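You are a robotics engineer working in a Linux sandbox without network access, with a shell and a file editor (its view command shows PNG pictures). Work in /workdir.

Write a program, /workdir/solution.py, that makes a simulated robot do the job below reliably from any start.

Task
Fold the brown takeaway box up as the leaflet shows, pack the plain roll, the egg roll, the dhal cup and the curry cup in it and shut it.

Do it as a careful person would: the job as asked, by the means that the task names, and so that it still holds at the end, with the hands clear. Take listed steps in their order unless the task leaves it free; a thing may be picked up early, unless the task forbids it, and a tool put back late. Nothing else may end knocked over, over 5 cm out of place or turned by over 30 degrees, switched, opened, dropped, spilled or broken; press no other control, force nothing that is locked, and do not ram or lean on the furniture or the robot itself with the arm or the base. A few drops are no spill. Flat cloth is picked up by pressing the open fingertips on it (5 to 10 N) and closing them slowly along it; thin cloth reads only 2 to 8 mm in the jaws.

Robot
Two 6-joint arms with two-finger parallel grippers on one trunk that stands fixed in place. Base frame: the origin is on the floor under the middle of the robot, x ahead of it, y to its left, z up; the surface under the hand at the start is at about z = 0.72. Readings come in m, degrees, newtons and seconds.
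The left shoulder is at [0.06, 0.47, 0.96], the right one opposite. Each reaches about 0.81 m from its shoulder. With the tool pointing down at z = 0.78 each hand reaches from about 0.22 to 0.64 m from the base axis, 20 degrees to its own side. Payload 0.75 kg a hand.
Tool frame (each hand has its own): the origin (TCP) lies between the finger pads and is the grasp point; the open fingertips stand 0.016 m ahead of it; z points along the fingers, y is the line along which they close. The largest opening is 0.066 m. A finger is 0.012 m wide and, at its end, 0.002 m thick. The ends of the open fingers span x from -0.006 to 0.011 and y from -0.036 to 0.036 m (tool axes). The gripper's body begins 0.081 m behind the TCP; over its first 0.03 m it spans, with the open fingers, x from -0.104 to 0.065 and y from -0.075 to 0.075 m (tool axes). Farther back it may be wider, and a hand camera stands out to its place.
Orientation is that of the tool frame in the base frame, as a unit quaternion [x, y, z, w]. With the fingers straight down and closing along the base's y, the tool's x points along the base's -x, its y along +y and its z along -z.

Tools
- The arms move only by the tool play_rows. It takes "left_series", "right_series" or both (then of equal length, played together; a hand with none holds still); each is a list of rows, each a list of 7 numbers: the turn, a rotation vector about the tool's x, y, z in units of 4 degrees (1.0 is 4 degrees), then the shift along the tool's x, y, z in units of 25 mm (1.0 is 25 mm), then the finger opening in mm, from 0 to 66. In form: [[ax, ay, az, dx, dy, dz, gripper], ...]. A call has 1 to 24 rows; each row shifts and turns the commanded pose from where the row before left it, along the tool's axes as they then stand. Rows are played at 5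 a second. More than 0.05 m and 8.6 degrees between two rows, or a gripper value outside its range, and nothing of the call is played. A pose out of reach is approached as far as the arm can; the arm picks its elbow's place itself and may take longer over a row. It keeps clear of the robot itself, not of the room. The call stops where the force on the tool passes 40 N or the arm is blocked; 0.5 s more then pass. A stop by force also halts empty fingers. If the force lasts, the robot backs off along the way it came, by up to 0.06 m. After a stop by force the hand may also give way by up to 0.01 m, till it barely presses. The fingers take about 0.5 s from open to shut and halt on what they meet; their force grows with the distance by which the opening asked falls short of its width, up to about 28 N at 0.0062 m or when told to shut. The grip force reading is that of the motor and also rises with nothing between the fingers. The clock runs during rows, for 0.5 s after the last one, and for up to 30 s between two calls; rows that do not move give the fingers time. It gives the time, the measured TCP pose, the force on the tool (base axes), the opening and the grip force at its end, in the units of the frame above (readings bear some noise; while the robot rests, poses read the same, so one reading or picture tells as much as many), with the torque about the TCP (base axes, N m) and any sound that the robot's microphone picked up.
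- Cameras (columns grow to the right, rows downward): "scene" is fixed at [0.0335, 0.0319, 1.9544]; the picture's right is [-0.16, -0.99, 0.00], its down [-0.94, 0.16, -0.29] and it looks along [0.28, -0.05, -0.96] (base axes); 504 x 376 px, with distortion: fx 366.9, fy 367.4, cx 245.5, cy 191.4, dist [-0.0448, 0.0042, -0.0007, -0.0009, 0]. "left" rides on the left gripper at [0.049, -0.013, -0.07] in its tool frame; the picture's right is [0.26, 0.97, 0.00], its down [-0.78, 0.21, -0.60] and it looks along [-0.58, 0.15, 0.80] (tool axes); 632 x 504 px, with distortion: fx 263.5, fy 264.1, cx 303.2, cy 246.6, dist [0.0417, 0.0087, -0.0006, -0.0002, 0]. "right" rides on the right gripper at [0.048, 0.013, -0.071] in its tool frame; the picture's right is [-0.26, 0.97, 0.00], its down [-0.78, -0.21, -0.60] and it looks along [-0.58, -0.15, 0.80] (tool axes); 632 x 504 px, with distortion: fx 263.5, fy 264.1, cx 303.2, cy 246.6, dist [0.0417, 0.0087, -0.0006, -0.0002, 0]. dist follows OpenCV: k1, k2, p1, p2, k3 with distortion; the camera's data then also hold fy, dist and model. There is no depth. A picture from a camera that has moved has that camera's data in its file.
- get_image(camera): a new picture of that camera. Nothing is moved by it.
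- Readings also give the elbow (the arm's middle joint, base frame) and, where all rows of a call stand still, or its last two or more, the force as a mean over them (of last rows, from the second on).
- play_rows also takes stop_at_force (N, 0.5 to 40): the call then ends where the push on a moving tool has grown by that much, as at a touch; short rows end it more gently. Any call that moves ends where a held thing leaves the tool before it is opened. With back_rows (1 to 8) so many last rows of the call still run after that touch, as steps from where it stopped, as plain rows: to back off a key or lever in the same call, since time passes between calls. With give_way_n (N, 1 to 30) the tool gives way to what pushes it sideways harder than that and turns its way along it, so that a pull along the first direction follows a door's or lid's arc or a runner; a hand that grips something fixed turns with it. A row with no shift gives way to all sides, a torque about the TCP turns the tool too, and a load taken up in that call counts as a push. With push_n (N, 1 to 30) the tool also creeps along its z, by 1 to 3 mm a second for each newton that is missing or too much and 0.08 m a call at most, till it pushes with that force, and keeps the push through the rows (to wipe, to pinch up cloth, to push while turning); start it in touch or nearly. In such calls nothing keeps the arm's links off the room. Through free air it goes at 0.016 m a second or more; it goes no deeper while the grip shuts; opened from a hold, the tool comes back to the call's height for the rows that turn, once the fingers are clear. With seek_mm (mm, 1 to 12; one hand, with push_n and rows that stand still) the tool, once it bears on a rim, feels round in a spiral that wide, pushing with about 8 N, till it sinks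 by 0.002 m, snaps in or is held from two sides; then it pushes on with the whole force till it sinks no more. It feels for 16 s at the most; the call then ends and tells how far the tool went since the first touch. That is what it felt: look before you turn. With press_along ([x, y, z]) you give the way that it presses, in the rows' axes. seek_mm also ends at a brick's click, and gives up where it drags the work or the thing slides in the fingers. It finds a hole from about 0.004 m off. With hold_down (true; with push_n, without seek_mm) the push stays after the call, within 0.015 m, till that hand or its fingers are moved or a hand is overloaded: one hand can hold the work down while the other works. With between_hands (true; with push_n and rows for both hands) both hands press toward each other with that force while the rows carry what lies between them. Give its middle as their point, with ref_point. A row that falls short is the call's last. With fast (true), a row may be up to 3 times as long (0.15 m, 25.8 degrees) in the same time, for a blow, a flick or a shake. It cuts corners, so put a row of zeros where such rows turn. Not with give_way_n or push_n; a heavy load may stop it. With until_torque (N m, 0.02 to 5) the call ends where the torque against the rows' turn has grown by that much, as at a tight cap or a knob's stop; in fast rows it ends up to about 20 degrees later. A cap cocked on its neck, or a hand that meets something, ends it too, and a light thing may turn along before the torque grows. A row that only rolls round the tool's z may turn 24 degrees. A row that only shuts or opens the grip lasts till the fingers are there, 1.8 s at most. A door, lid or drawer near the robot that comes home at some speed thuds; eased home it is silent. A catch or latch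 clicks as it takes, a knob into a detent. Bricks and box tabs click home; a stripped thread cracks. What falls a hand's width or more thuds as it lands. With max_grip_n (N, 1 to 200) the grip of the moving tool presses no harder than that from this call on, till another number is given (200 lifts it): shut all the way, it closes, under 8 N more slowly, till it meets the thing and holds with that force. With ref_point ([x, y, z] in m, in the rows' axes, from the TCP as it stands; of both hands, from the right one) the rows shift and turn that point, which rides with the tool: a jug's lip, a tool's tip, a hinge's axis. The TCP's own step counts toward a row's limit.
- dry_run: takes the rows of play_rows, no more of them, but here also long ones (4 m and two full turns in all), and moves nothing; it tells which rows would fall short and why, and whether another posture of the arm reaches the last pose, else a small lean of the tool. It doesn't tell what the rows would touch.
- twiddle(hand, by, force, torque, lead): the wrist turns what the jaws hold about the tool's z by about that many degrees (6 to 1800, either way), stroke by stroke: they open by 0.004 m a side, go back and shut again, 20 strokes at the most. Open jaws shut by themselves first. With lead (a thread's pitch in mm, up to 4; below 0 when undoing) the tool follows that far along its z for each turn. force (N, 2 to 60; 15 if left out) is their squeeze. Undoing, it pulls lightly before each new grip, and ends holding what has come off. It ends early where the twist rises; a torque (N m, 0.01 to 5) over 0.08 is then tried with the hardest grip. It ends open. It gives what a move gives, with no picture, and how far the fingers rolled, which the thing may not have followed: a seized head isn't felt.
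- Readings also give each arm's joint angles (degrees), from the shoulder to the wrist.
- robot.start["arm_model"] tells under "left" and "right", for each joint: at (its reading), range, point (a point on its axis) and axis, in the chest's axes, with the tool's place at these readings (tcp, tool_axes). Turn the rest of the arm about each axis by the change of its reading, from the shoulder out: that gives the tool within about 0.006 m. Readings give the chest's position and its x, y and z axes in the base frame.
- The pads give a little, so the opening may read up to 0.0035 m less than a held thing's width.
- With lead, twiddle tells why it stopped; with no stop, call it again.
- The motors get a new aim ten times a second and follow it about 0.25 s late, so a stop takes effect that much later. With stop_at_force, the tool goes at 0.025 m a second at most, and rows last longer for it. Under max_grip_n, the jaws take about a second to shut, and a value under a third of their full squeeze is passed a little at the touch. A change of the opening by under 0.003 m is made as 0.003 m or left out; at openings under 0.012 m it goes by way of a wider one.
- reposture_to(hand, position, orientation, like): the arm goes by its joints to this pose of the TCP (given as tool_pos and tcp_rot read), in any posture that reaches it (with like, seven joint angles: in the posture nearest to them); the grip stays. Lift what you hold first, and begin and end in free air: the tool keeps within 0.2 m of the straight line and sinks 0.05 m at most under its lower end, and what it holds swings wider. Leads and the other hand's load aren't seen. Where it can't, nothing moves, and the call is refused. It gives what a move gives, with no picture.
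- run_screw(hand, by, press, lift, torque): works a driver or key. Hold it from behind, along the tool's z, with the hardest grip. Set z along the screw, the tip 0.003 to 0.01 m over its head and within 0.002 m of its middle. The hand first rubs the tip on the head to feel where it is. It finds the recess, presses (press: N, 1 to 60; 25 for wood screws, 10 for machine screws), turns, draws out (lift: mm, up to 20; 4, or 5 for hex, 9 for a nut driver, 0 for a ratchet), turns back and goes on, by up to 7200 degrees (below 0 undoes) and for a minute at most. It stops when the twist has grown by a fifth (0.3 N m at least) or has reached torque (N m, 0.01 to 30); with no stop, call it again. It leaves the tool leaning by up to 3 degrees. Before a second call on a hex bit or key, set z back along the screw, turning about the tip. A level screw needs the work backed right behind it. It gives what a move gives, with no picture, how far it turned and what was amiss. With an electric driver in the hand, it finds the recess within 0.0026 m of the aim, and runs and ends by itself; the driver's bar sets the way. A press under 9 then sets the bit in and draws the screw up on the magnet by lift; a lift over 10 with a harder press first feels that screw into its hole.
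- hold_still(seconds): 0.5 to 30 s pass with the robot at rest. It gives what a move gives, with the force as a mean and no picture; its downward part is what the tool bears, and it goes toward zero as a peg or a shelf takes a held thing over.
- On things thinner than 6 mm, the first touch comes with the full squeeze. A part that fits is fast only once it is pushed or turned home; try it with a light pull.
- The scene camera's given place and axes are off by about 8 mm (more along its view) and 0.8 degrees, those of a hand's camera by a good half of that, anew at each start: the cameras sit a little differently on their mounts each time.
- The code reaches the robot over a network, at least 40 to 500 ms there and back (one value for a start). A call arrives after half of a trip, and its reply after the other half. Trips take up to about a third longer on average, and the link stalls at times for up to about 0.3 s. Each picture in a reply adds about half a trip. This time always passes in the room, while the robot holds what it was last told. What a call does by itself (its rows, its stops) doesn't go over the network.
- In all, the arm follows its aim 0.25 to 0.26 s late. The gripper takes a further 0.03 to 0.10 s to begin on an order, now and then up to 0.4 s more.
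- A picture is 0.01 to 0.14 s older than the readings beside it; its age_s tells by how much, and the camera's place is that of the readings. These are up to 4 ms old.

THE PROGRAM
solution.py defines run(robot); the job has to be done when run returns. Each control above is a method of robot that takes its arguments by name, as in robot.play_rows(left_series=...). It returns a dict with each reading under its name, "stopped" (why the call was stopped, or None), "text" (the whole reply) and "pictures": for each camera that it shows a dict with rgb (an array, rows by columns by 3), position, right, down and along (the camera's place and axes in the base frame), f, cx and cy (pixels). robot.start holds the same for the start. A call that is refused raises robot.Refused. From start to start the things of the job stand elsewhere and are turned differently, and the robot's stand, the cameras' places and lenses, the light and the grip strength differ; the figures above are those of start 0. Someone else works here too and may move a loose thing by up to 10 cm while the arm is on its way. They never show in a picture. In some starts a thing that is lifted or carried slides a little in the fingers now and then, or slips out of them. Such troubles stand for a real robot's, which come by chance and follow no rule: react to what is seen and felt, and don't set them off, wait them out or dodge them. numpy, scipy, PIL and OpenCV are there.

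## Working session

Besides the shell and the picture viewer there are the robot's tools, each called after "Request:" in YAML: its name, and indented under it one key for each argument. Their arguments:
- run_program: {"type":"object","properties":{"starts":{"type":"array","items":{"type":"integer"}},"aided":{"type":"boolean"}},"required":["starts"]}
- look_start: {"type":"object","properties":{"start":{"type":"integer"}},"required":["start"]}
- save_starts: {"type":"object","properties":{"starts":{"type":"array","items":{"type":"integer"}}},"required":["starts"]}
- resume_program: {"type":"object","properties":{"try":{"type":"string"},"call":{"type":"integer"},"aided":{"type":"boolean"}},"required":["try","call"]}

Start 0 reads:
t: 0.0
left_tool_pos: [0.3718, 0.3661, 1.0063]
left_tcp_rot: [0.001, 1.0, 0.004, -0.009]
left_force: [-0.7, 0.1, -0.8]
left_wrist_torque: [0.03, 0.02, 0.02]
left_width: 0.066
left_gripper_force: 0.0
left_joint angles: [18.5, -4.1, 0.0, 105.1, 0.0, 80.0, 18.3]
left_elbow: [0.0959, 0.4581, 1.2629]
right_tool_pos: [0.392, -0.6119, 0.9684]
right_tcp_rot: [0.002, 1.0, 0.005, -0.013]
right_force: [-1.2, -0.4, -0.3]
right_wrist_torque: [0.0, 0.05, 0.0]
right_width: 0.066
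right_gripper_force: 0.0
right_joint angles: [-23.1, 3.8, 0.0, 103.1, -0.1, 74.7, -22.9]
right_elbow: [0.133, -0.5011, 1.2551]
chest position: [0.0001, -0.0001, 0.96]
chest axes: [[1.0, 0.0, 0.0], [0.0, 1.0, 0.0], [0.0, 0.0, 1.0]]
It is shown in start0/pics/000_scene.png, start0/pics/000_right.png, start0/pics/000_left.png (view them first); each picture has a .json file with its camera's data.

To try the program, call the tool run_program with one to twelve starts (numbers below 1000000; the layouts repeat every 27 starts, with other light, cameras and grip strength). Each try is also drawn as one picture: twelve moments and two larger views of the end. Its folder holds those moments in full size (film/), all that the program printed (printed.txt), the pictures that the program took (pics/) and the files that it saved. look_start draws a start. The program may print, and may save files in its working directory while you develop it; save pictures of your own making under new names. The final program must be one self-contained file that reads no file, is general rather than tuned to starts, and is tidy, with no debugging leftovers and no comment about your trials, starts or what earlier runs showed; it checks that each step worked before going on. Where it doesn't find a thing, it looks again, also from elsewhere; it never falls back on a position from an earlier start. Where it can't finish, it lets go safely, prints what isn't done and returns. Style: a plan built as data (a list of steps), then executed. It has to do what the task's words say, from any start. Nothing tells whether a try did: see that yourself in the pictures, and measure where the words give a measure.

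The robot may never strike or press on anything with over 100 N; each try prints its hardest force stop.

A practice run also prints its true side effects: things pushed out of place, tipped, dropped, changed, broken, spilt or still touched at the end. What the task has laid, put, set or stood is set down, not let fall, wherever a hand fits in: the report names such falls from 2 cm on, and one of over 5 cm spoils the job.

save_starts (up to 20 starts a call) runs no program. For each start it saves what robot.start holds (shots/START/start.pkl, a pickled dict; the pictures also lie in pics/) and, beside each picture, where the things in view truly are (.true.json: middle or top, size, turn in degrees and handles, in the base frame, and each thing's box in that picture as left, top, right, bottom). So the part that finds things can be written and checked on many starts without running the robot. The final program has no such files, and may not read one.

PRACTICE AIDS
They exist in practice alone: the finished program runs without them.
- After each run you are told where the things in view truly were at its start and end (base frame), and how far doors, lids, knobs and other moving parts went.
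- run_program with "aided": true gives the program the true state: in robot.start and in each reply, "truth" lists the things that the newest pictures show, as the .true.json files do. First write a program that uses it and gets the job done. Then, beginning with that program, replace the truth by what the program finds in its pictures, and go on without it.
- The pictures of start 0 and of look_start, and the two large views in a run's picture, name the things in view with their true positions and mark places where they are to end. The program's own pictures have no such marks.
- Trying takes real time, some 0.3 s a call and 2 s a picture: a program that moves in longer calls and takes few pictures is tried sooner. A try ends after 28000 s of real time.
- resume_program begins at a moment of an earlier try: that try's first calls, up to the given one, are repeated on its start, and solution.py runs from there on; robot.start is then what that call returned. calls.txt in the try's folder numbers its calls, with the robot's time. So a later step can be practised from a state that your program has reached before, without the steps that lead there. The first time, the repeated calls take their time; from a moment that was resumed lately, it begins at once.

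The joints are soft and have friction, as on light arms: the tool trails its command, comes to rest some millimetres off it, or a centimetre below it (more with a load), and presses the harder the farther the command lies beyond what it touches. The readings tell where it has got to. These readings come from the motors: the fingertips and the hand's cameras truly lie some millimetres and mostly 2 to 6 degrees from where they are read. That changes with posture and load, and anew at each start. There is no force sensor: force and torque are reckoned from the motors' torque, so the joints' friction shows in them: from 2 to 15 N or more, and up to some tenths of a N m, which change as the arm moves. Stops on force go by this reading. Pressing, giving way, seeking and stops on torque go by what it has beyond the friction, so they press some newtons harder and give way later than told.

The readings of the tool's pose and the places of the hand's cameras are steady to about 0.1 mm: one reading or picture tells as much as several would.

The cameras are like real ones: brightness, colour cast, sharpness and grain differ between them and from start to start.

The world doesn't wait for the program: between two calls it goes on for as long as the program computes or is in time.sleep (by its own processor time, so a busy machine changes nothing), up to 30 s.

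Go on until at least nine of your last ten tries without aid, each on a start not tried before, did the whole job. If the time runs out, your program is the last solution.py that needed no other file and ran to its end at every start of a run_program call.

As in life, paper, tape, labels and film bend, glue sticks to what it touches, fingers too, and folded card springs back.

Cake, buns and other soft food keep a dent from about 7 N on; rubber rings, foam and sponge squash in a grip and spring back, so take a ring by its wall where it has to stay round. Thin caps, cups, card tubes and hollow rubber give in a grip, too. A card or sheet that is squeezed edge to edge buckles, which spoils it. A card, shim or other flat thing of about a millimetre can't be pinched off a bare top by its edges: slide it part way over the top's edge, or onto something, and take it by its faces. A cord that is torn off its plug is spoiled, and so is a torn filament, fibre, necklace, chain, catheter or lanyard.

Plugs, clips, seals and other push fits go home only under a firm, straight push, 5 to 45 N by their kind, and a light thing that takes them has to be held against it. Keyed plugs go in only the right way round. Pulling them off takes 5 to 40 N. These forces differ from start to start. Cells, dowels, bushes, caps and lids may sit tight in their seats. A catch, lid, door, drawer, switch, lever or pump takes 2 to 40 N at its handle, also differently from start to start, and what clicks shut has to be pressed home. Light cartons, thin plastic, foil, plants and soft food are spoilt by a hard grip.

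```bash
cd /workdir; ls -laR . | head -50; cat start0/pics/*.json; nproc; free -g; python3 -c "import sys, numpy, scipy, cv2, PIL; print(sys.version, numpy.__version__, scipy.__version__, cv2.__version__, PIL.__version__)"; pip list 2>/dev/null
```

```text
.:
total 16
drwxr-xr-x  4 agent agent 4096 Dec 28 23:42 .
drwxr-xr-x 22 root  root  4096 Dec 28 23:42 ..
drwxr-xr-x  2 agent agent 4096 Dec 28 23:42 pics
drwxr-xr-x  3 agent agent 4096 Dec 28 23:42 start0

./pics:
total 8
drwxr-xr-x 2 agent agent 4096 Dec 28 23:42 .
drwxr-xr-x 4 agent agent 4096 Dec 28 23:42 ..

./start0:
total 12
drwxr-xr-x 3 agent agent 4096 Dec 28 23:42 .
drwxr-xr-x 4 agent agent 4096 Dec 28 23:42 ..
drwxr-xr-x 2 agent agent 4096 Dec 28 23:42 pics

./start0/pics:
total 1084
drwxr-xr-x 2 agent agent   4096 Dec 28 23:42 .
drwxr-xr-x 3 agent agent   4096 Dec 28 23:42 ..
-rw-r--r-- 1 agent agent    276 Jan  1  1970 000_left.json
-rw-r--r-- 1 agent agent 450294 Jan  1  1970 000_left.png
-rw-r--r-- 1 agent agent    277 Jan  1  1970 000_right.json
-rw-r--r-- 1 agent agent 342322 Jan  1  1970 000_right.png
-rw-r--r-- 1 agent agent    279 Jan  1  1970 000_scene.json
-rw-r--r-- 1 agent agent 293708 Jan  1  1970 000_scene.png
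{"position": [0.3239, 0.3537, 1.0784], "right": [-0.253, 0.9674, 0.0112], "down": [0.7866, 0.1989, 0.5845], "along": [0.5633, 0.1566, -0.8113], "f": 263.5, "cx": 303.2, "cy": 246.6, "fy": 264.1, "dist": [0.0417, 0.0087, -0.0006, -0.0002, 0], "model": "radial", "age_s": 0.019}{"position": [0.3451, -0.5999, 1.0404], "right": [0.2609, 0.9653, 0.0024], "down": [0.7903, -0.215, 0.5738], "along": [0.5544, -0.1477, -0.819], "f": 263.5, "cx": 303.2, "cy": 246.6, "fy": 264.1, "dist": [0.0417, 0.0087, -0.0006, -0.0002, 0], "model": "radial", "age_s": 0.033}{"position": [0.0335, 0.0319, 1.9544], "right": [-0.1644, -0.9864, 0.0], "down": [-0.9445, 0.1575, -0.2883], "along": [0.2844, -0.0474, -0.9575], "f": 366.9, "cx": 245.5, "cy": 191.4, "fy": 367.4, "dist": [-0.0448, 0.0042, -0.0007, -0.0009, 0], "model": "radial", "age_s": 0.083}2
               total        used        free      shared  buff/cache   available
Mem:               3           0           3           0           0           3
Swap:              0           0           0
3.13.15 (main, Aug  5 2026, 12:25:43) [GCC 15.3.0] 2.3.5 1.16.1 4.12.0 12.3.0
```

View /workdir/start0/pics/000_scene.png

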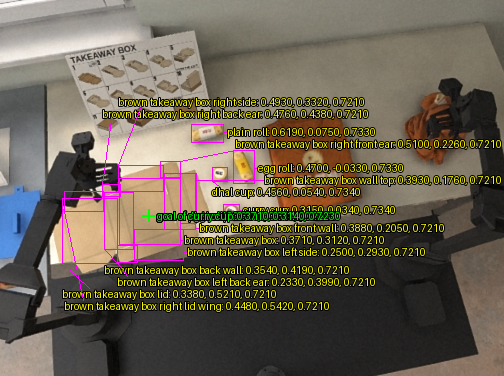

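View /workdir/start0/pics/000_right.png

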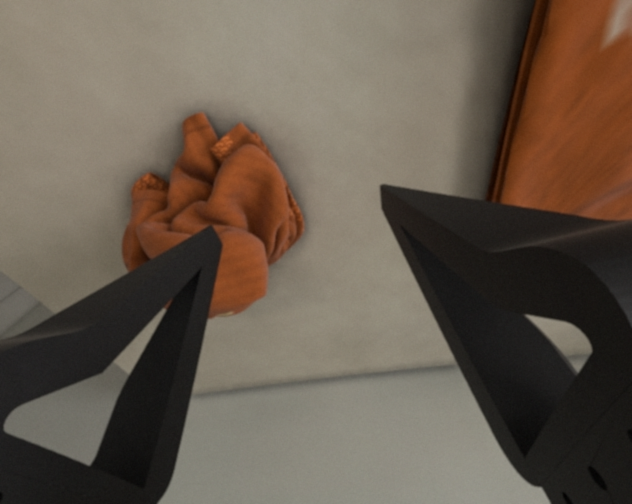

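View /workdir/start0/pics/000_left.png

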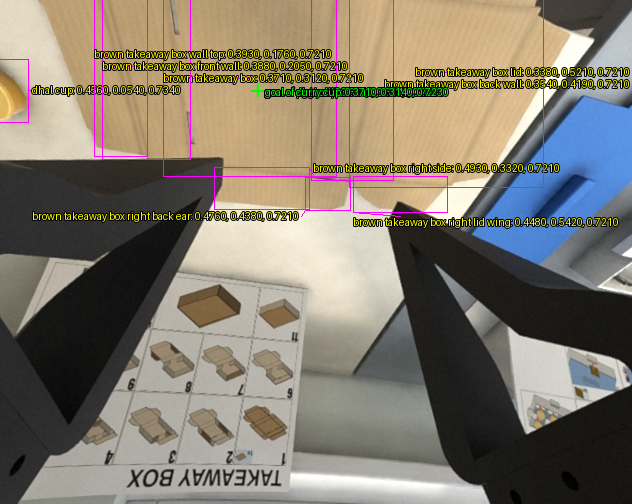

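Request:
save_starts:
  starts: [0,1,2,3,4,5,6,7,8,9,10,11,12,13,14,15,16,17,18,19]

```text
shots/0: start.pkl, pics/000_scene.true.json, pics/000_right.true.json, pics/000_left.true.json
shots/1: start.pkl, pics/000_scene.true.json, pics/000_right.true.json, pics/000_left.true.json
shots/2: start.pkl, pics/000_scene.true.json, pics/000_right.true.json, pics/000_left.true.json
shots/3: start.pkl, pics/000_scene.true.json, pics/000_right.true.json, pics/000_left.true.json
shots/4: start.pkl, pics/000_scene.true.json, pics/000_right.true.json, pics/000_left.true.json
shots/5: start.pkl, pics/000_scene.true.json, pics/000_right.true.json, pics/000_left.true.json
shots/6: start.pkl, pics/000_scene.true.json, pics/000_right.true.json, pics/000_left.true.json
shots/7: start.pkl, pics/000_scene.true.json, pics/000_right.true.json, pics/000_left.true.json
shots/8: start.pkl, pics/000_scene.true.json, pics/000_right.true.json, pics/000_left.true.json
shots/9: start.pkl, pics/000_scene.true.json, pics/000_right.true.json, pics/000_left.true.json
shots/10: start.pkl, pics/000_scene.true.json, pics/000_right.true.json, pics/000_left.true.json
shots/11: start.pkl, pics/000_scene.true.json, pics/000_right.true.json, pics/000_left.true.json
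shots/12: start.pkl, pics/000_scene.true.json, pics/000_right.true.json, pics/000_left.true.json
shots/13: start.pkl, pics/000_scene.true.json, pics/000_right.true.json, pics/000_left.true.json
shots/14: start.pkl, pics/000_scene.true.json, pics/000_right.true.json, pics/000_left.true.json
shots/15: start.pkl, pics/000_scene.true.json, pics/000_right.true.json, pics/000_left.true.json
shots/16: start.pkl, pics/000_scene.true.json, pics/000_right.true.json, pics/000_left.true.json
shots/17: start.pkl, pics/000_scene.true.json, pics/000_right.true.json, pics/000_left.true.json
shots/18: start.pkl, pics/000_scene.true.json, pics/000_right.true.json, pics/000_left.true.json
shots/19: start.pkl, pics/000_scene.true.json, pics/000_right.true.json, pics/000_left.true.json
```

Request:
save_starts:
  starts: [20,21,22,23,24,25,26]

```text
shots/20: start.pkl, pics/000_scene.true.json, pics/000_right.true.json, pics/000_left.true.json
shots/21: start.pkl, pics/000_scene.true.json, pics/000_right.true.json, pics/000_left.true.json
shots/22: start.pkl, pics/000_scene.true.json, pics/000_right.true.json, pics/000_left.true.json
shots/23: start.pkl, pics/000_scene.true.json, pics/000_right.true.json, pics/000_left.true.json
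shots/24: start.pkl, pics/000_scene.true.json, pics/000_right.true.json, pics/000_left.true.json
shots/25: start.pkl, pics/000_scene.true.json, pics/000_right.true.json, pics/000_left.true.json
shots/26: start.pkl, pics/000_scene.true.json, pics/000_right.true.json, pics/000_left.true.json
```

```bash
cd /workdir; ls -la shots/0 shots/0/pics; cat shots/0/pics/000_scene.true.json; echo; python3 -c "
import pickle
s=pickle.load(open('shots/0/start.pkl','rb'))
for k,v in s.items():
    if k=='pictures':
        for c,p in v.items(): print(c,{a:(b if a!='rgb' else b.shape) for a,b in p.items()})
    else: print(k,':',v)
"
```

```text
shots/0:
total 2440
drwxr-xr-x  3 agent agent    4096 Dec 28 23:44 .
drwxr-xr-x 29 agent agent    4096 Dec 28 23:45 ..
drwxr-xr-x  2 agent agent    4096 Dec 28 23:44 pics
-rw-r--r--  1 agent agent 2484657 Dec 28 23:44 start.pkl

shots/0/pics:
total 1100
drwxr-xr-x 2 agent agent   4096 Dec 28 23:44 .
drwxr-xr-x 3 agent agent   4096 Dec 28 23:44 ..
-rw-r--r-- 1 agent agent    276 Jan  1  1970 000_left.json
-rw-r--r-- 1 agent agent 444792 Jan  1  1970 000_left.png
-rw-r--r-- 1 agent agent   3169 Jan  1  1970 000_left.true.json
-rw-r--r-- 1 agent agent    277 Jan  1  1970 000_right.json
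-rw-r--r-- 1 agent agent 368167 Jan  1  1970 000_right.png
-rw-r--r-- 1 agent agent   2911 Jan  1  1970 000_right.true.json
-rw-r--r-- 1 agent agent    279 Jan  1  1970 000_scene.json
-rw-r--r-- 1 agent agent 276788 Jan  1  1970 000_scene.png
-rw-r--r-- 1 agent agent   3344 Jan  1  1970 000_scene.true.json
{"time_s": 0.0, "things": [{"name": "brown takeaway box", "centre": [0.371, 0.312, 0.721], "size": [0.193, 0.163, 0.003], "yaw": 9.0, "tilt": 0, "foot_top_z": [0.72, 0.723], "box": [119, 178, 180, 244]}, {"name": "plain roll", "centre": [0.619, 0.075, 0.733], "size": [0.042, 0.115, 0.027], "yaw": 6.0, "tilt": 0, "foot_top_z": [0.72, 0.747], "box": [191, 124, 223, 142]}, {"name": "brown takeaway box inside", "top": [0.371, 0.314, 0.723], "size": [0.166, 0.126], "yaw": 9.0}, {"name": "egg roll", "centre": [0.47, -0.033, 0.733], "size": [0.042, 0.115, 0.027], "yaw": -77.0, "tilt": 0, "foot_top_z": [0.72, 0.747], "box": [233, 150, 254, 183]}, {"name": "dhal cup", "centre": [0.456, 0.054, 0.734], "size": [0.051, 0.051, 0.028], "yaw": -112.0, "tilt": 0, "foot_top_z": [0.72, 0.748], "box": [212, 167, 227, 181]}, {"name": "curry cup", "centre": [0.315, 0.034, 0.734], "size": [0.051, 0.051, 0.028], "yaw": -126.0, "tilt": 0, "foot_top_z": [0.72, 0.748], "box": [223, 204, 239, 219]}, {"name": "brown takeaway box back wall", "centre": [0.354, 0.419, 0.721], "moves": "turns", "axis": [0.99, 0.16, 0.0], "pivot": [0.358, 0.393, 0.721], "now": -0.0, "shut_open": [90.0, 0.0], "box": [104, 192, 133, 249]}, {"name": "brown takeaway box right back ear", "centre": [0.476, 0.438, 0.721], "handles": [[0.468, 0.46, 0.721]], "moves": "turns", "axis": [0.99, 0.16, 0.0], "pivot": [0.481, 0.409, 0.721], "now": 0.0, "shut_open": [90.0, 0.0], "box": [102, 184, 120, 196]}, {"name": "brown takeaway box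 right side", "centre": [0.493, 0.332, 0.721], "moves": "turns", "axis": [0.16, -0.99, 0.0], "pivot": [0.466, 0.328, 0.721], "now": 0.0, "shut_open": [90.0, 0.0], "box": [118, 165, 163, 191]}, {"name": "brown takeaway box left back ear", "centre": [0.233, 0.399, 0.721], "handles": [[0.24, 0.423, 0.721]], "moves": "turns", "axis": [0.99, 0.16, 0.0], "pivot": [0.237, 0.37, 0.721], "now": 0.0, "shut_open": [90.0, 0.0], "box": [117, 245, 137, 262]}, {"name": "brown takeaway box left side", "centre": [0.25, 0.293, 0.721], "moves": "turns", "axis": [-0.16, 0.99, 0.0], "pivot": [0.276, 0.297, 0.721], "now": -0.0, "shut_open": [90.0, 0.0], "box": [134, 229, 183, 260]}, {"name": "brown takeaway box lid", "centre": [0.338, 0.521, 0.721], "moves": "turns", "axis": [0.99, 0.16, 0.0], "pivot": [0.35, 0.445, 0.721], "now": -0.0, "shut_open": [90.0, 0.0], "box": [62, 198, 117, 263]}, {"name": "brown takeaway box front wall", "centre": [0.388, 0.205, 0.721], "moves": "turns", "axis": [-0.99, -0.16, 0.0], "pivot": [0.384, 0.232, 0.721], "now": -0.0, "shut_open": [90.0, 0.0], "box": [164, 173, 195, 229]}, {"name": "brown takeaway box right lid wing", "centre": [0.448, 0.542, 0.721], "handles": [[0.463, 0.557, 0.721]], "moves": "turns", "axis": [0.16, -0.99, 0.0], "pivot": [0.429, 0.535, 0.721], "now": 0.0, "shut_open": [90.0, 0.0], "box": [64, 191, 103, 211]}, {"name": "brown takeaway box wall top", "centre": [0.393, 0.176, 0.721], "moves": "turns", "axis": [-0.99, -0.16, 0.0], "pivot": [0.393, 0.179, 0.721], "now": -0.0, "shut_open": [90.0, 0.0], "box": [180, 173, 196, 223]}, {"name": "brown takeaway box right front ear", "centre": [0.51, 0.226, 0.721], "handles": [[0.509, 0.203, 0.721]], "moves": "turns", "axis": [-0.99, -0.16, 0.0], "pivot": [0.506, 0.255, 0.721], "now": -0.0, "shut_open":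 [90.0, 0.0], "box": [160, 161, 180, 177]}]}
stopped : None
text : t: 0.0
left_tool_pos: [0.3718, 0.3661, 1.0063]
left_tcp_rot: [0.001, 1.0, 0.004, -0.009]
left_force: [-0.7, 0.1, -0.8]
left_wrist_torque: [0.03, 0.02, 0.02]
left_width: 0.066
left_gripper_force: 0.0
left_joint angles: [18.5, -4.1, 0.0, 105.1, 0.0, 80.0, 18.3]
left_elbow: [0.0959, 0.4581, 1.2629]
right_tool_pos: [0.392, -0.6119, 0.9684]
right_tcp_rot: [0.002, 1.0, 0.005, -0.013]
right_force: [-1.2, -0.4, -0.3]
right_wrist_torque: [0.0, 0.05, 0.0]
right_width: 0.066
right_gripper_force: 0.0
right_joint angles: [-23.1, 3.8, 0.0, 103.1, -0.1, 74.7, -22.9]
right_elbow: [0.133, -0.5011, 1.2551]
chest position: [0.0001, -0.0001, 0.96]
chest axes: [[1.0, 0.0, 0.0], [0.0, 1.0, 0.0], [0.0, 0.0, 1.0]]
t : 0.0
left_tool_pos : [0.3718, 0.3661, 1.0063]
left_tcp_rot : [0.001, 1.0, 0.004, -0.009]
left_force : [-0.7, 0.1, -0.8]
left_wrist_torque : [0.03, 0.02, 0.02]
left_width : 0.066
left_gripper_force : 0.0
left_joint angles : [18.5, -4.1, 0.0, 105.1, 0.0, 80.0, 18.3]
left_elbow : [0.0959, 0.4581, 1.2629]
right_tool_pos : [0.392, -0.6119, 0.9684]
right_tcp_rot : [0.002, 1.0, 0.005, -0.013]
right_force : [-1.2, -0.4, -0.3]
right_wrist_torque : [0.0, 0.05, 0.0]
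right_width : 0.066
right_gripper_force : 0.0
right_joint angles : [-23.1, 3.8, 0.0, 103.1, -0.1, 74.7, -22.9]
right_elbow : [0.133, -0.5011, 1.2551]
chest position : [0.0001, -0.0001, 0.96]
chest axes : [[1.0, 0.0, 0.0], [0.0, 1.0, 0.0], [0.0, 0.0, 1.0]]
scene {'position': array([0.0335, 0.0319, 1.9544]), 'right': array([-0.1644, -0.9864,  0.    ]), 'down': array([-0.9445,  0.1575, -0.2883]), 'along': array([ 0.2844, -0.0474, -0.9575]), 'f': 366.9, 'cx': 245.5, 'cy': 191.4, 'fy': 367.4, 'dist': array([-0.0448,  0.0042, -0.0007, -0.0009,  0.    ]), 'model': 'radial', 'age_s': 0.083, 'rgb': (376, 504, 3)}
right {'position': array([ 0.3451, -0.5999,  1.0404]), 'right': array([0.2609, 0.9653, 0.0024]), 'down': array([ 0.7903, -0.215 ,  0.5738]), 'along': array([ 0.5544, -0.1477, -0.819 ]), 'f': 263.5, 'cx': 303.2, 'cy': 246.6, 'fy': 264.1, 'dist': array([ 0.0417,  0.0087, -0.0006, -0.0002,  0.    ]), 'model': 'radial', 'age_s': 0.033, 'rgb': (504, 632, 3)}
left {'position': array([0.3239, 0.3537, 1.0784]), 'right': array([-0.253 ,  0.9674,  0.0112]), 'down': array([0.7866, 0.1989, 0.5845]), 'along': array([ 0.5633,  0.1566, -0.8113]), 'f': 263.5, 'cx': 303.2, 'cy': 246.6, 'fy': 264.1, 'dist': array([ 0.0417,  0.0087, -0.0006, -0.0002,  0.    ]), 'model': 'radial', 'age_s': 0.019, 'rgb': (504, 632, 3)}
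arm_model : {'left': {'at': [18.46, -4.09, 0.0, 105.15, -0.02, 80.02, 18.32], 'range': [[-175.0, 175.0], [-104.0, 70.0], [0.0, 0.0], [2.0, 178.0], [-175.0, 175.0], [-105.0, 126.0], [-175.0, 175.0]], 'point': [[0.06, 0.47, -0.048], [0.06, 0.47, 0.0], [0.06, 0.47, 0.0], [0.096, 0.458, 0.3035], [0.2822, 0.3958, 0.2651], [0.3753, 0.3647, 0.246], [0.3735, 0.3654, 0.1412]], 'axis': [[0.0, 0.0, -1.0], [0.3166, 0.9485, 0.0], [0.0, 0.0, 0.0], [0.3166, 0.9485, 0.0], [-0.931, 0.3108, 0.1917], [0.3167, 0.9485, 0.0004], [0.0176, -0.0063, 0.9998]], 'slides': [False, False, False, False, False, False, False], 'tcp': [0.3719, 0.366, 0.0463], 'tool_axes': [[-0.9999, 0.0017, 0.0168], [0.0018, 1.0, 0.0063], [-0.0168, 0.0063, -0.9998]]}, 'right': {'at': [-23.09, 3.8, 0.0, 103.12, -0.13, 74.68, -22.89], 'range': [[-175.0, 175.0], [-104.0, 70.0], [0.0, 0.0], [2.0, 178.0], [-175.0, 175.0], [-105.0, 126.0], [-175.0, 175.0]], 'point': [[0.06, -0.47, -0.0481], [0.06, -0.47, 0.0], [0.06, -0.47, 0.0], [0.133, -0.5011, 0.2954], [0.309, -0.5761, 0.2372], [0.397, -0.6136, 0.2081], [0.3942, -0.6127, 0.1034]], 'axis': [[0.0, 0.0, 1.0], [0.3921, 0.9199, 0.0], [0.0, 0.0, 0.0], [0.3921, 0.9199, 0.0], [0.8801, -0.3751, -0.2911], [0.3915, 0.9202, -0.0022], [-0.0265, 0.0089, -0.9996]], 'slides': [False, False, False, False, False, False, False], 'tcp': [0.3918, -0.6119, 0.0084], 'tool_axes': [[-0.9997, 0.0035, 0.0258], [0.0037, 1.0, 0.0088], [-0.0257, 0.0089, -0.9996]]}}
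```

```bash
cd /workdir; mkdir -p v; cat > montage.py <<'E'
import sys, cv2, numpy as np
def montage(files, cols, out, scale=1.0, crop=None):
    ims=[]
    for f in files:
        im=cv2.imread(f)
        if crop: im=im[crop[1]:crop[3],crop[0]:crop[2]]
        im=cv2.resize(im,None,fx=scale,fy=scale,interpolation=cv2.INTER_CUBIC if scale>1 else cv2.INTER_AREA)
        cv2.putText(im,f[-28:],(3,12),0,0.4,(0,255,255),1)
        ims.append(im)
    h=max(i.shape[0] for i in ims); w=max(i.shape[1] for i in ims)
    rows=(len(ims)+cols-1)//cols
    M=np.zeros((rows*h,cols*w,3),np.uint8)
    for k,i in enumerate(ims):
        M[(k//cols)*h:(k//cols)*h+i.shape[0],(k%cols)*w:(k%cols)*w+i.shape[1]]=i
    cv2.imwrite(out,M)
if __name__=='__main__':
    montage(sys.argv[4:],int(sys.argv[2]),sys.argv[1],float(sys.argv[3]))
E
python3 -c "
from montage import *
montage([f'shots/{i}/pics/000_scene.png' for i in range(12)],4,'v/m0.png')
montage([f'shots/{i}/pics/000_scene.png' for i in range(12,27)],4,'v/m1.png')
montage(['shots/0/pics/000_scene.png'],1,'v/s0.png',4,(30,20,330,290))
"
```

```text
(no output)
```

View /workdir/v/m0.png

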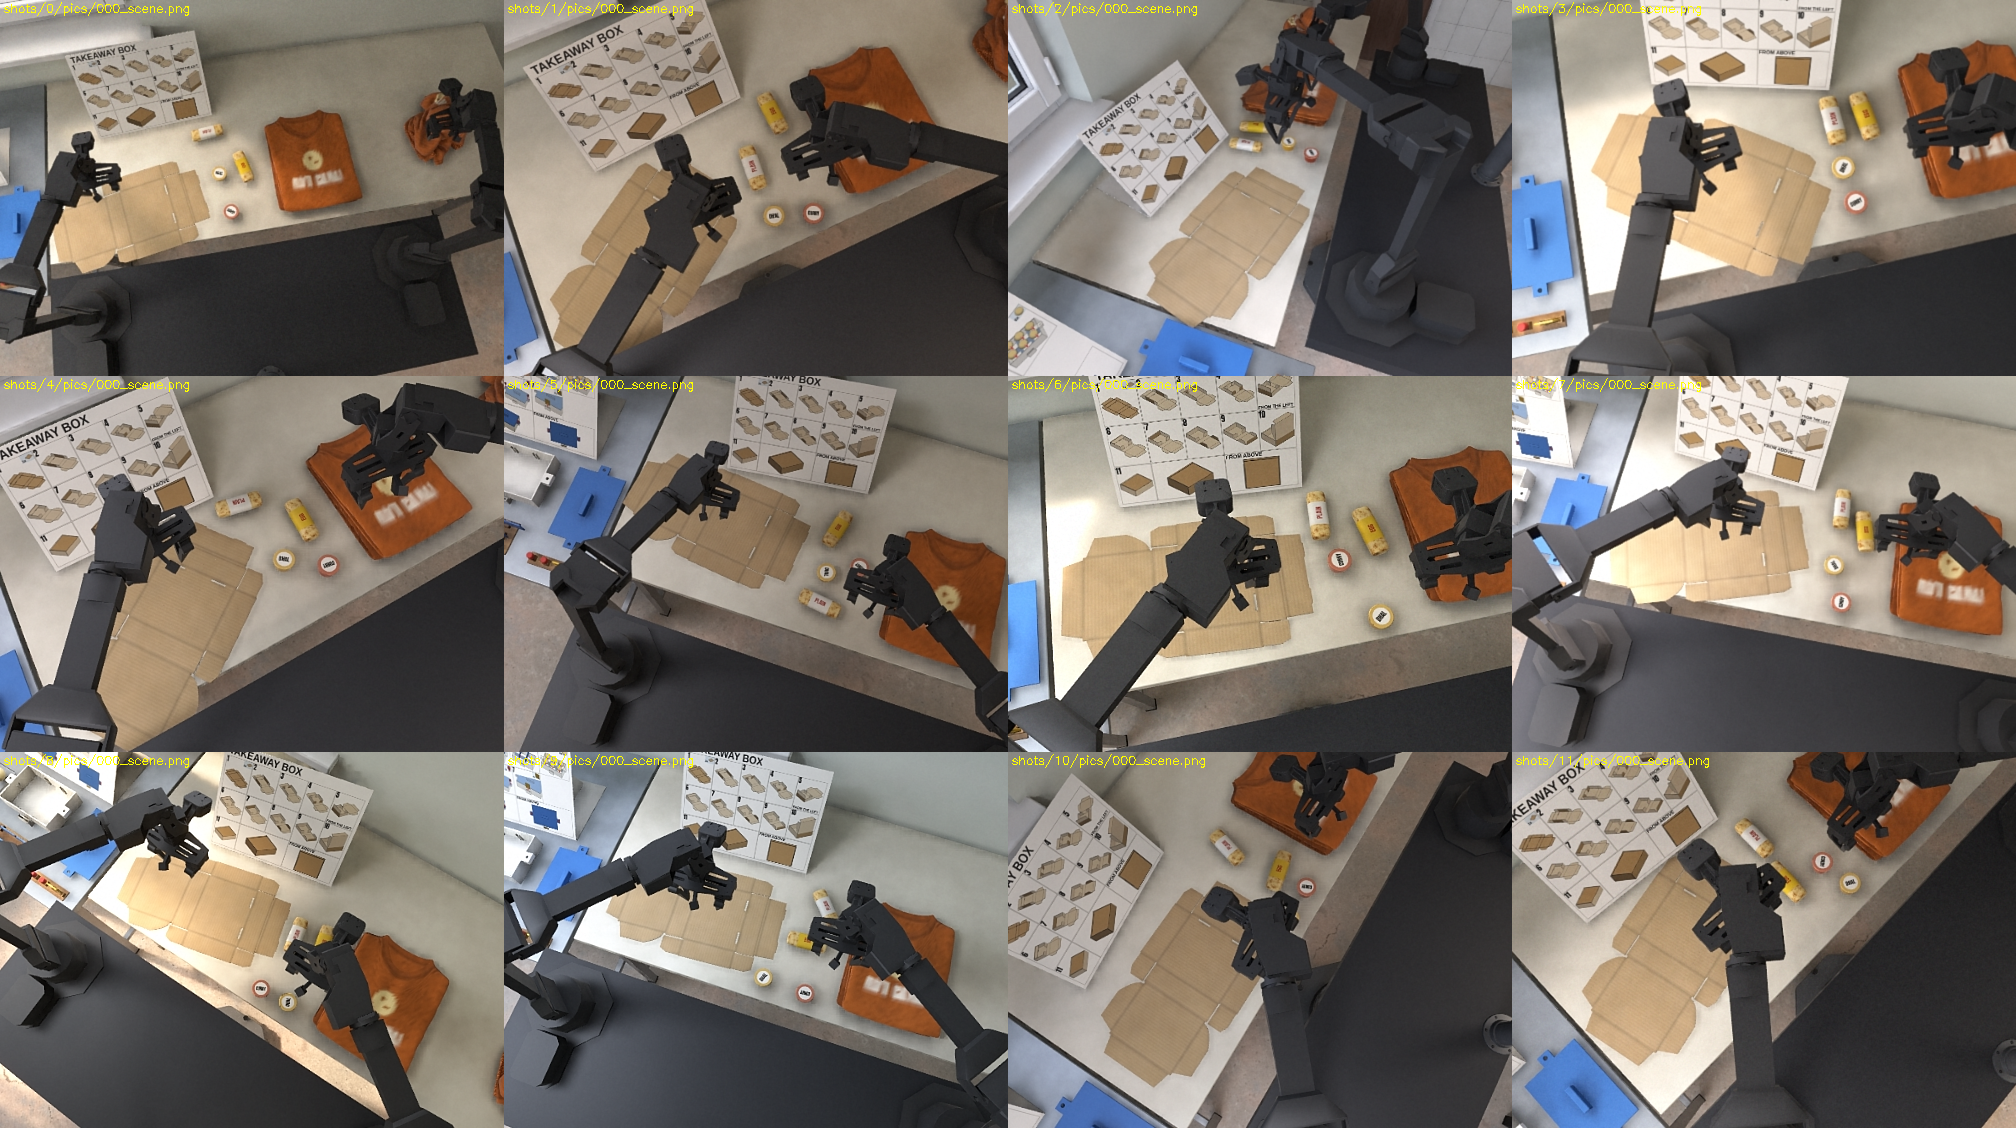

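View /workdir/v/s0.png

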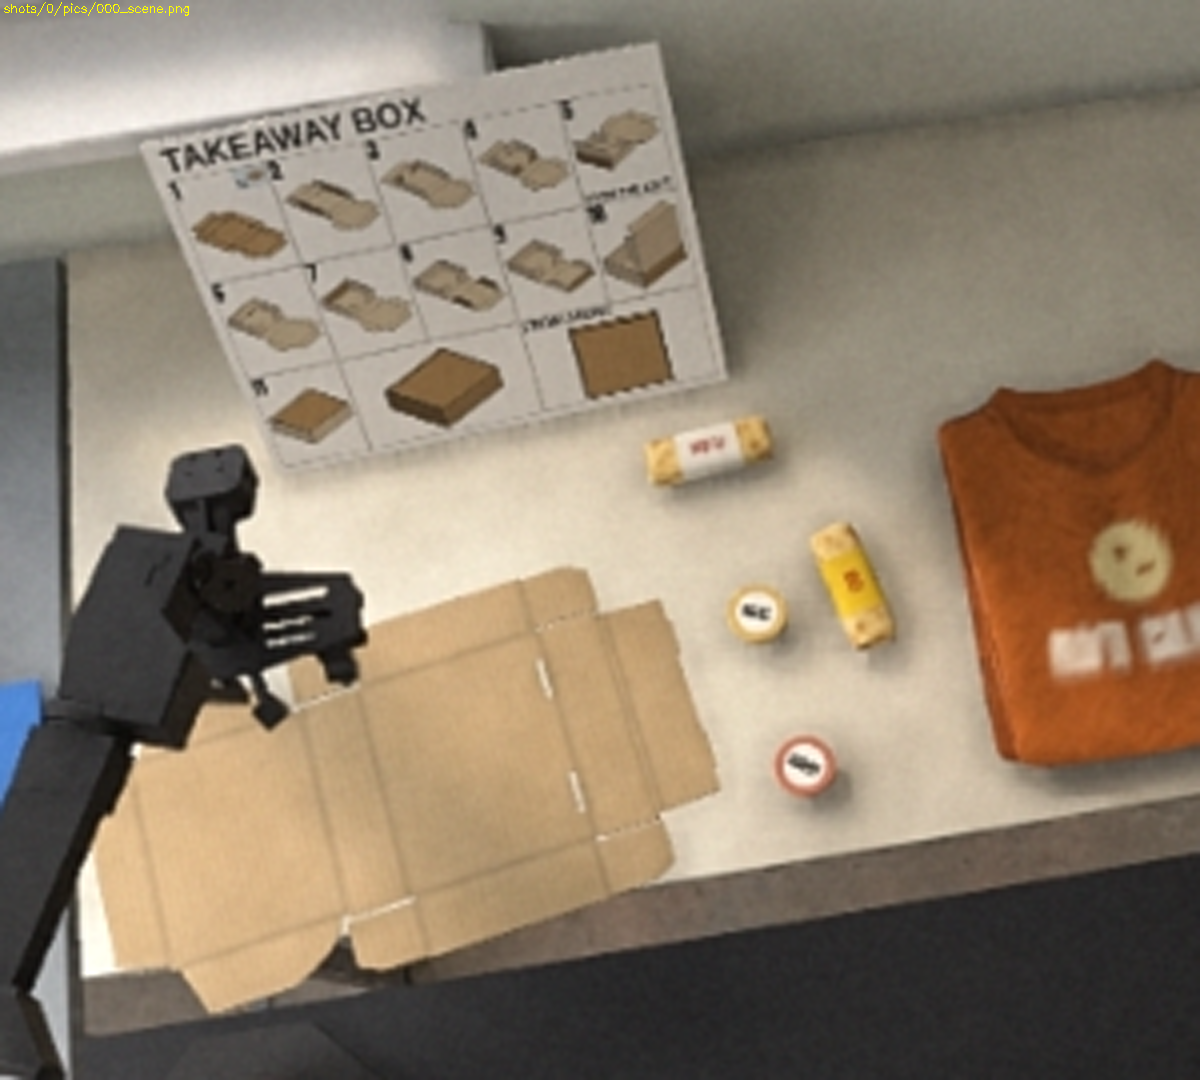

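```bash
cd /workdir; python3 -c "
import json,pickle,numpy as np
names=set()
for i in range(27):
    th={}
    for c in ['scene','left','right']:
        for t in json.load(open(f'shots/{i}/pics/000_{c}.true.json'))['things']: th[t['name']]=t
    names|=set(th)
    s=pickle.load(open(f'shots/{i}/start.pkl','rb'))
    b=th.get('brown takeaway box',{})
    print(i,b.get('centre'),b.get('size'),b.get('yaw'),'|',[(th[n]['centre'][:2],th[n]['yaw']) if n in th else None for n in ['plain roll','egg roll','dhal cup','curry cup']], s['arm_model']['left']['point'][1], s['arm_model']['right']['point'][1], s['chest position'])
print(names)
"
python3 -c "
import json,pickle,numpy as np
np.set_printoptions(precision=3,suppress=True)
loc={}
for i in range(27):
    th={}
    for c in ['scene','left','right']:
        for t in json.load(open(f'/workdir/shots/{i}/pics/000_{c}.true.json'))['things']: th[t['name']]=t
    b=th['brown takeaway box']; c=np.array(b['centre']); a=np.radians(b['yaw'])
    R=np.array([[np.cos(a),-np.sin(a),0],[np.sin(a),np.cos(a),0],[0,0,1]])
    for n,t in th.items():
        if 'pivot' in t:
            loc.setdefault(n,[]).append(np.r_[R.T@(np.array(t['centre'])-c),R.T@(np.array(t['pivot'])-c),R.T@np.array(t['axis']),t['shut_open'], R.T@(np.array(t['handles'][0])-c) if 'handles' in t else [0,0,0]])
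for n,v in loc.items(): print(n[19:].ljust(18),len(v),np.mean(v,0),np.std(v,0).max().round(4))
"

```

```text
0 [0.371, 0.312, 0.721] [0.193, 0.163, 0.003] 9.0 | [([0.619, 0.075], 6.0), ([0.47, -0.033], -77.0), ([0.456, 0.054], -112.0), ([0.315, 0.034], -126.0)] [0.06, 0.47, 0.0] [0.06, -0.47, 0.0] [0.0001, -0.0001, 0.96]
1 [0.39, 0.238, 0.721] [0.193, 0.163, 0.003] 34.0 | [([0.454, -0.042], -96.0), ([0.567, -0.149], -89.0), ([0.319, -0.037], -106.0), ([0.285, -0.127], -118.0)] [0.06, 0.47, 0.0] [0.06, -0.47, 0.0] [-0.0001, -0.0002, 0.9599]
2 [0.425, 0.295, 0.721] [0.193, 0.163, 0.003] -15.0 | [([0.527, 0.008], -86.0), ([0.525, -0.091], -77.0), ([0.389, -0.042], -53.0), ([0.303, -0.014], 124.0)] [0.06, 0.47, 0.0] [0.06, -0.47, 0.0] [-0.0, 0.0, 0.9598]
3 [0.391, 0.299, 0.721] [0.193, 0.163, 0.003] -34.0 | [([0.515, 0.049], -90.0), ([0.511, -0.027], -85.0), ([0.399, 0.055], -37.0), ([0.317, 0.047], -74.0)] [0.06, 0.47, 0.0] [0.06, -0.47, 0.0] [0.0001, 0.0001, 0.96]
4 [0.427, 0.208, 0.721] [0.193, 0.163, 0.003] 36.0 | [([0.584, -0.023], -11.0), ([0.47, -0.137], -94.0), ([0.397, -0.042], -129.0), ([0.335, -0.124], 81.0)] [0.06, 0.47, 0.0] [0.06, -0.47, 0.0] [-0.0001, 0.0002, 0.96]
5 [0.526, 0.331, 0.721] [0.193, 0.163, 0.003] -7.0 | [([0.381, 0.043], 172.0), ([0.604, 0.055], -106.0), ([0.467, 0.05], -167.0), ([0.51, -0.032], 65.0)] [0.06, 0.47, 0.0] [0.06, -0.47, 0.0] [0.0002, -0.0001, 0.9601]
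6 [0.476, 0.202, 0.721] [0.193, 0.163, 0.003] -4.0 | [([0.585, -0.045], -97.0), ([0.526, -0.149], -81.0), ([0.331, -0.113], -54.0), ([0.468, -0.062], 3.0)] [0.06, 0.47, 0.0] [0.06, -0.47, 0.0] [-0.0, 0.0, 0.9599]
7 [0.408, 0.204, 0.721] [0.193, 0.163, 0.003] 17.0 | [([0.56, -0.071], -88.0), ([0.506, -0.141], 101.0), ([0.391, -0.068], 39.0), ([0.297, -0.098], -3.0)] [0.06, 0.47, 0.0] [0.06, -0.47, 0.0] [-0.0001, 0.0001, 0.96]
8 [0.436, 0.219, 0.721] [0.193, 0.163, 0.003] 13.0 | [([0.485, -0.013], -80.0), ([0.507, -0.093], -79.0), ([0.301, -0.094], 24.0), ([0.292, -0.009], -63.0)] [0.06, 0.47, 0.0] [0.06, -0.47, 0.0] [-0.0001, 0.0, 0.9599]
9 [0.443, 0.223, 0.721] [0.193, 0.163, 0.003] 4.0 | [([0.566, -0.079], -52.0), ([0.443, -0.054], -177.0), ([0.3, 0.035], -22.0), ([0.293, -0.087], 95.0)] [0.06, 0.47, 0.0] [0.06, -0.47, 0.0] [-0.0, -0.0, 0.9602]
10 [0.478, 0.179, 0.721] [0.193, 0.163, 0.003] -1.0 | [([0.592, -0.109], -108.0), ([0.435, -0.123], -167.0), ([0.343, -0.017], 160.0), ([0.347, -0.115], 23.0)] [0.06, 0.47, 0.0] [0.06, -0.47, 0.0] [0.0001, -0.0, 0.96]
11 [0.502, 0.264, 0.721] [0.193, 0.163, 0.003] 13.0 | [([0.555, -0.011], -93.0), ([0.418, 0.017], -95.0), ([0.302, -0.086], -118.0), ([0.387, -0.078], 125.0)] [0.06, 0.47, 0.0] [0.06, -0.47, 0.0] [-0.0002, 0.0, 0.9599]
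12 [0.384, 0.166, 0.721] [0.193, 0.163, 0.003] -10.0 | [([0.425, -0.055], 85.0), ([0.567, -0.107], 73.0), ([0.344, -0.147], -123.0), ([0.453, -0.131], 146.0)] [0.06, 0.47, 0.0] [0.06, -0.47, 0.0] [-0.0, 0.0001, 0.9601]
13 [0.49, 0.261, 0.721] [0.193, 0.163, 0.003] -5.0 | [([0.568, 0.015], -95.0), ([0.619, -0.104], -90.0), ([0.407, 0.043], 21.0), ([0.463, -0.063], 141.0)] [0.06, 0.47, 0.0] [0.06, -0.47, 0.0] [-0.0002, 0.0001, 0.9601]
14 [0.381, 0.246, 0.721] [0.193, 0.163, 0.003] -22.0 | [([0.51, 0.014], -91.0), ([0.435, -0.065], 97.0), ([0.319, -0.058], 134.0), ([0.627, -0.082], -84.0)] [0.06, 0.47, 0.0] [0.06, -0.47, 0.0] [-0.0001, 0.0, 0.9599]
15 [0.38, 0.24, 0.721] [0.193, 0.163, 0.003] 11.0 | [([0.536, 0.005], -106.0), ([0.453, -0.104], -84.0), ([0.329, -0.025], 146.0), ([0.429, -0.027], 96.0)] [0.06, 0.47, 0.0] [0.06, -0.47, 0.0] [0.0001, -0.0001, 0.9601]
16 [0.467, 0.192, 0.721] [0.193, 0.163, 0.003] 18.0 | [([0.528, -0.052], -111.0), ([0.584, -0.136], -90.0), ([0.359, -0.048], -127.0), ([0.351, -0.148], 170.0)] [0.06, 0.47, 0.0] [0.06, -0.47, 0.0] [-0.0001, 0.0, 0.9601]
17 [0.417, 0.207, 0.721] [0.193, 0.163, 0.003] -3.0 | [([0.489, -0.044], -88.0), ([0.553, -0.154], -91.0), ([0.33, -0.102], 67.0), ([0.422, -0.109], -92.0)] [0.06, 0.47, 0.0] [0.06, -0.47, 0.0] [0.0, 0.0001, 0.9599]
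18 [0.466, 0.272, 0.721] [0.193, 0.163, 0.003] 16.0 | [([0.497, 0.009], -98.0), ([0.552, -0.072], -79.0), ([0.319, -0.092], 85.0), ([0.349, 0.039], -31.0)] [0.06, 0.47, 0.0] [0.06, -0.47, 0.0] [0.0, -0.0001, 0.9602]
19 [0.441, 0.344, 0.721] [0.193, 0.163, 0.003] 10.0 | [([0.42, 0.048], -93.0), ([0.598, 0.059], -90.0), ([0.305, -0.014], -155.0), ([0.288, 0.093], 8.0)] [0.06, 0.47, 0.0] [0.06, -0.47, 0.0] [-0.0001, 0.0, 0.96]
20 [0.396, 0.225, 0.721] [0.193, 0.163, 0.003] 22.0 | [([0.481, 0.006], -90.0), ([0.53, -0.081], -97.0), ([0.423, -0.098], 15.0), ([0.316, -0.016], 175.0)] [0.06, 0.47, 0.0] [0.06, -0.47, 0.0] [-0.0001, -0.0002, 0.96]
21 [0.401, 0.282, 0.721] [0.193, 0.163, 0.003] -1.0 | [([0.555, 0.045], 78.0), ([0.574, -0.026], -89.0), ([0.281, 0.044], 83.0), ([0.39, -0.028], 170.0)] [0.06, 0.47, 0.0] [0.06, -0.47, 0.0] [0.0001, 0.0, 0.9601]
22 [0.413, 0.18, 0.721] [0.193, 0.163, 0.003] 3.0 | [([0.54, -0.065], -95.0), ([0.553, -0.131], -87.0), ([0.377, -0.052], -148.0), ([0.437, -0.142], 111.0)] [0.06, 0.47, 0.0] [0.06, -0.47, 0.0] [-0.0001, -0.0001, 0.9601]
23 [0.489, 0.261, 0.721] [0.193, 0.163, 0.003] -9.0 | [([0.577, 0.01], 86.0), ([0.589, -0.076], -81.0), ([0.335, -0.068], -118.0), ([0.459, -0.063], 50.0)] [0.06, 0.47, 0.0] [0.06, -0.47, 0.0] [0.0, 0.0, 0.96]
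24 [0.436, 0.309, 0.721] [0.193, 0.163, 0.003] -18.0 | [([0.583, 0.122], -89.0), ([0.538, 0.034], -108.0), ([0.327, 0.014], 168.0), ([0.401, 0.029], -173.0)] [0.06, 0.47, 0.0] [0.06, -0.47, 0.0] [0.0, -0.0001, 0.9601]
25 [0.463, 0.152, 0.721] [0.193, 0.163, 0.003] 15.0 | [([0.565, -0.051], -90.0), ([0.476, -0.16], -92.0), ([0.364, -0.063], 105.0), ([0.35, -0.146], -71.0)] [0.06, 0.47, 0.0] [0.06, -0.47, 0.0] [-0.0, -0.0001, 0.9602]
26 [0.439, 0.21, 0.721] [0.193, 0.163, 0.003] -5.0 | [([0.555, -0.058], -84.0), ([0.57, -0.137], -74.0), ([0.291, -0.088], 126.0), ([0.393, -0.086], -130.0)] [0.06, 0.47, 0.0] [0.06, -0.47, 0.0] [0.0, -0.0002, 0.9602]
{'brown takeaway box left front ear', 'brown takeaway box inner wall', 'brown takeaway box left side', 'brown takeaway box left lid wing', 'brown takeaway box left back ear', 'egg roll', 'brown takeaway box right side', 'brown takeaway box wall top', 'brown takeaway box', 'brown takeaway box back wall', 'brown takeaway box right front ear', 'dhal cup', 'brown takeaway box inside', 'curry cup', 'brown takeaway box right back ear', 'plain roll', 'brown takeaway box lid', 'brown takeaway box right lid wing', 'brown takeaway box front wall', 'folded orange t-shirt'}
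back wall          27 [ 0.     0.108  0.     0.     0.082  0.     1.001 -0.002  0.    90.
  0.     0.     0.     0.   ] 0.0057
right back ear     15 [ 0.123  0.108  0.     0.124  0.078  0.     1.001 -0.001  0.    90.
  0.     0.119  0.13   0.   ] 0.0063
right side         23 [ 0.123 -0.     0.     0.097 -0.     0.    -0.002 -1.     0.    90.
  0.     0.     0.     0.   ] 0.0059
left back ear      27 [-0.123  0.108  0.    -0.123  0.078  0.     1.001 -0.002  0.    90.
  0.    -0.112  0.13   0.   ] 0.0057
left side          26 [-0.123  0.     0.    -0.096  0.     0.     0.003  1.001  0.    90.
  0.     0.     0.     0.   ] 0.0055
lid                14 [ 0.     0.211  0.     0.     0.135  0.     1.001 -0.001  0.    90.
  0.     0.     0.     0.   ] 0.005
front wall         27 [-0.    -0.108  0.    -0.    -0.082  0.    -1.001  0.002  0.    90.
  0.     0.     0.     0.   ] 0.0057
right lid wing     5 [ 0.113  0.215  0.     0.092  0.211  0.     0.001 -1.001  0.    90.
  0.     0.129  0.227  0.   ] 0.0053
wall top           24 [-0.    -0.138  0.    -0.    -0.135  0.    -1.001  0.002  0.    90.
  0.     0.     0.     0.   ] 0.0058
right front ear    14 [ 0.123 -0.107  0.     0.124 -0.078  0.    -1.     0.001  0.    90.
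  0.     0.119 -0.13   0.   ] 0.0064
left front ear     24 [-0.123 -0.107  0.    -0.124 -0.078  0.    -1.001  0.003  0.    90.
  0.    -0.113 -0.13   0.   ] 0.0056
inner wall         18 [-0.    -0.168  0.    -0.    -0.141  0.    -1.     0.003  0.    90.
  0.    -0.    -0.186  0.   ] 0.0064
left lid wing      13 [-0.112  0.215  0.    -0.091  0.211  0.     0.003  1.001  0.    90.
  0.    -0.128  0.227  0.   ] 0.0043
```

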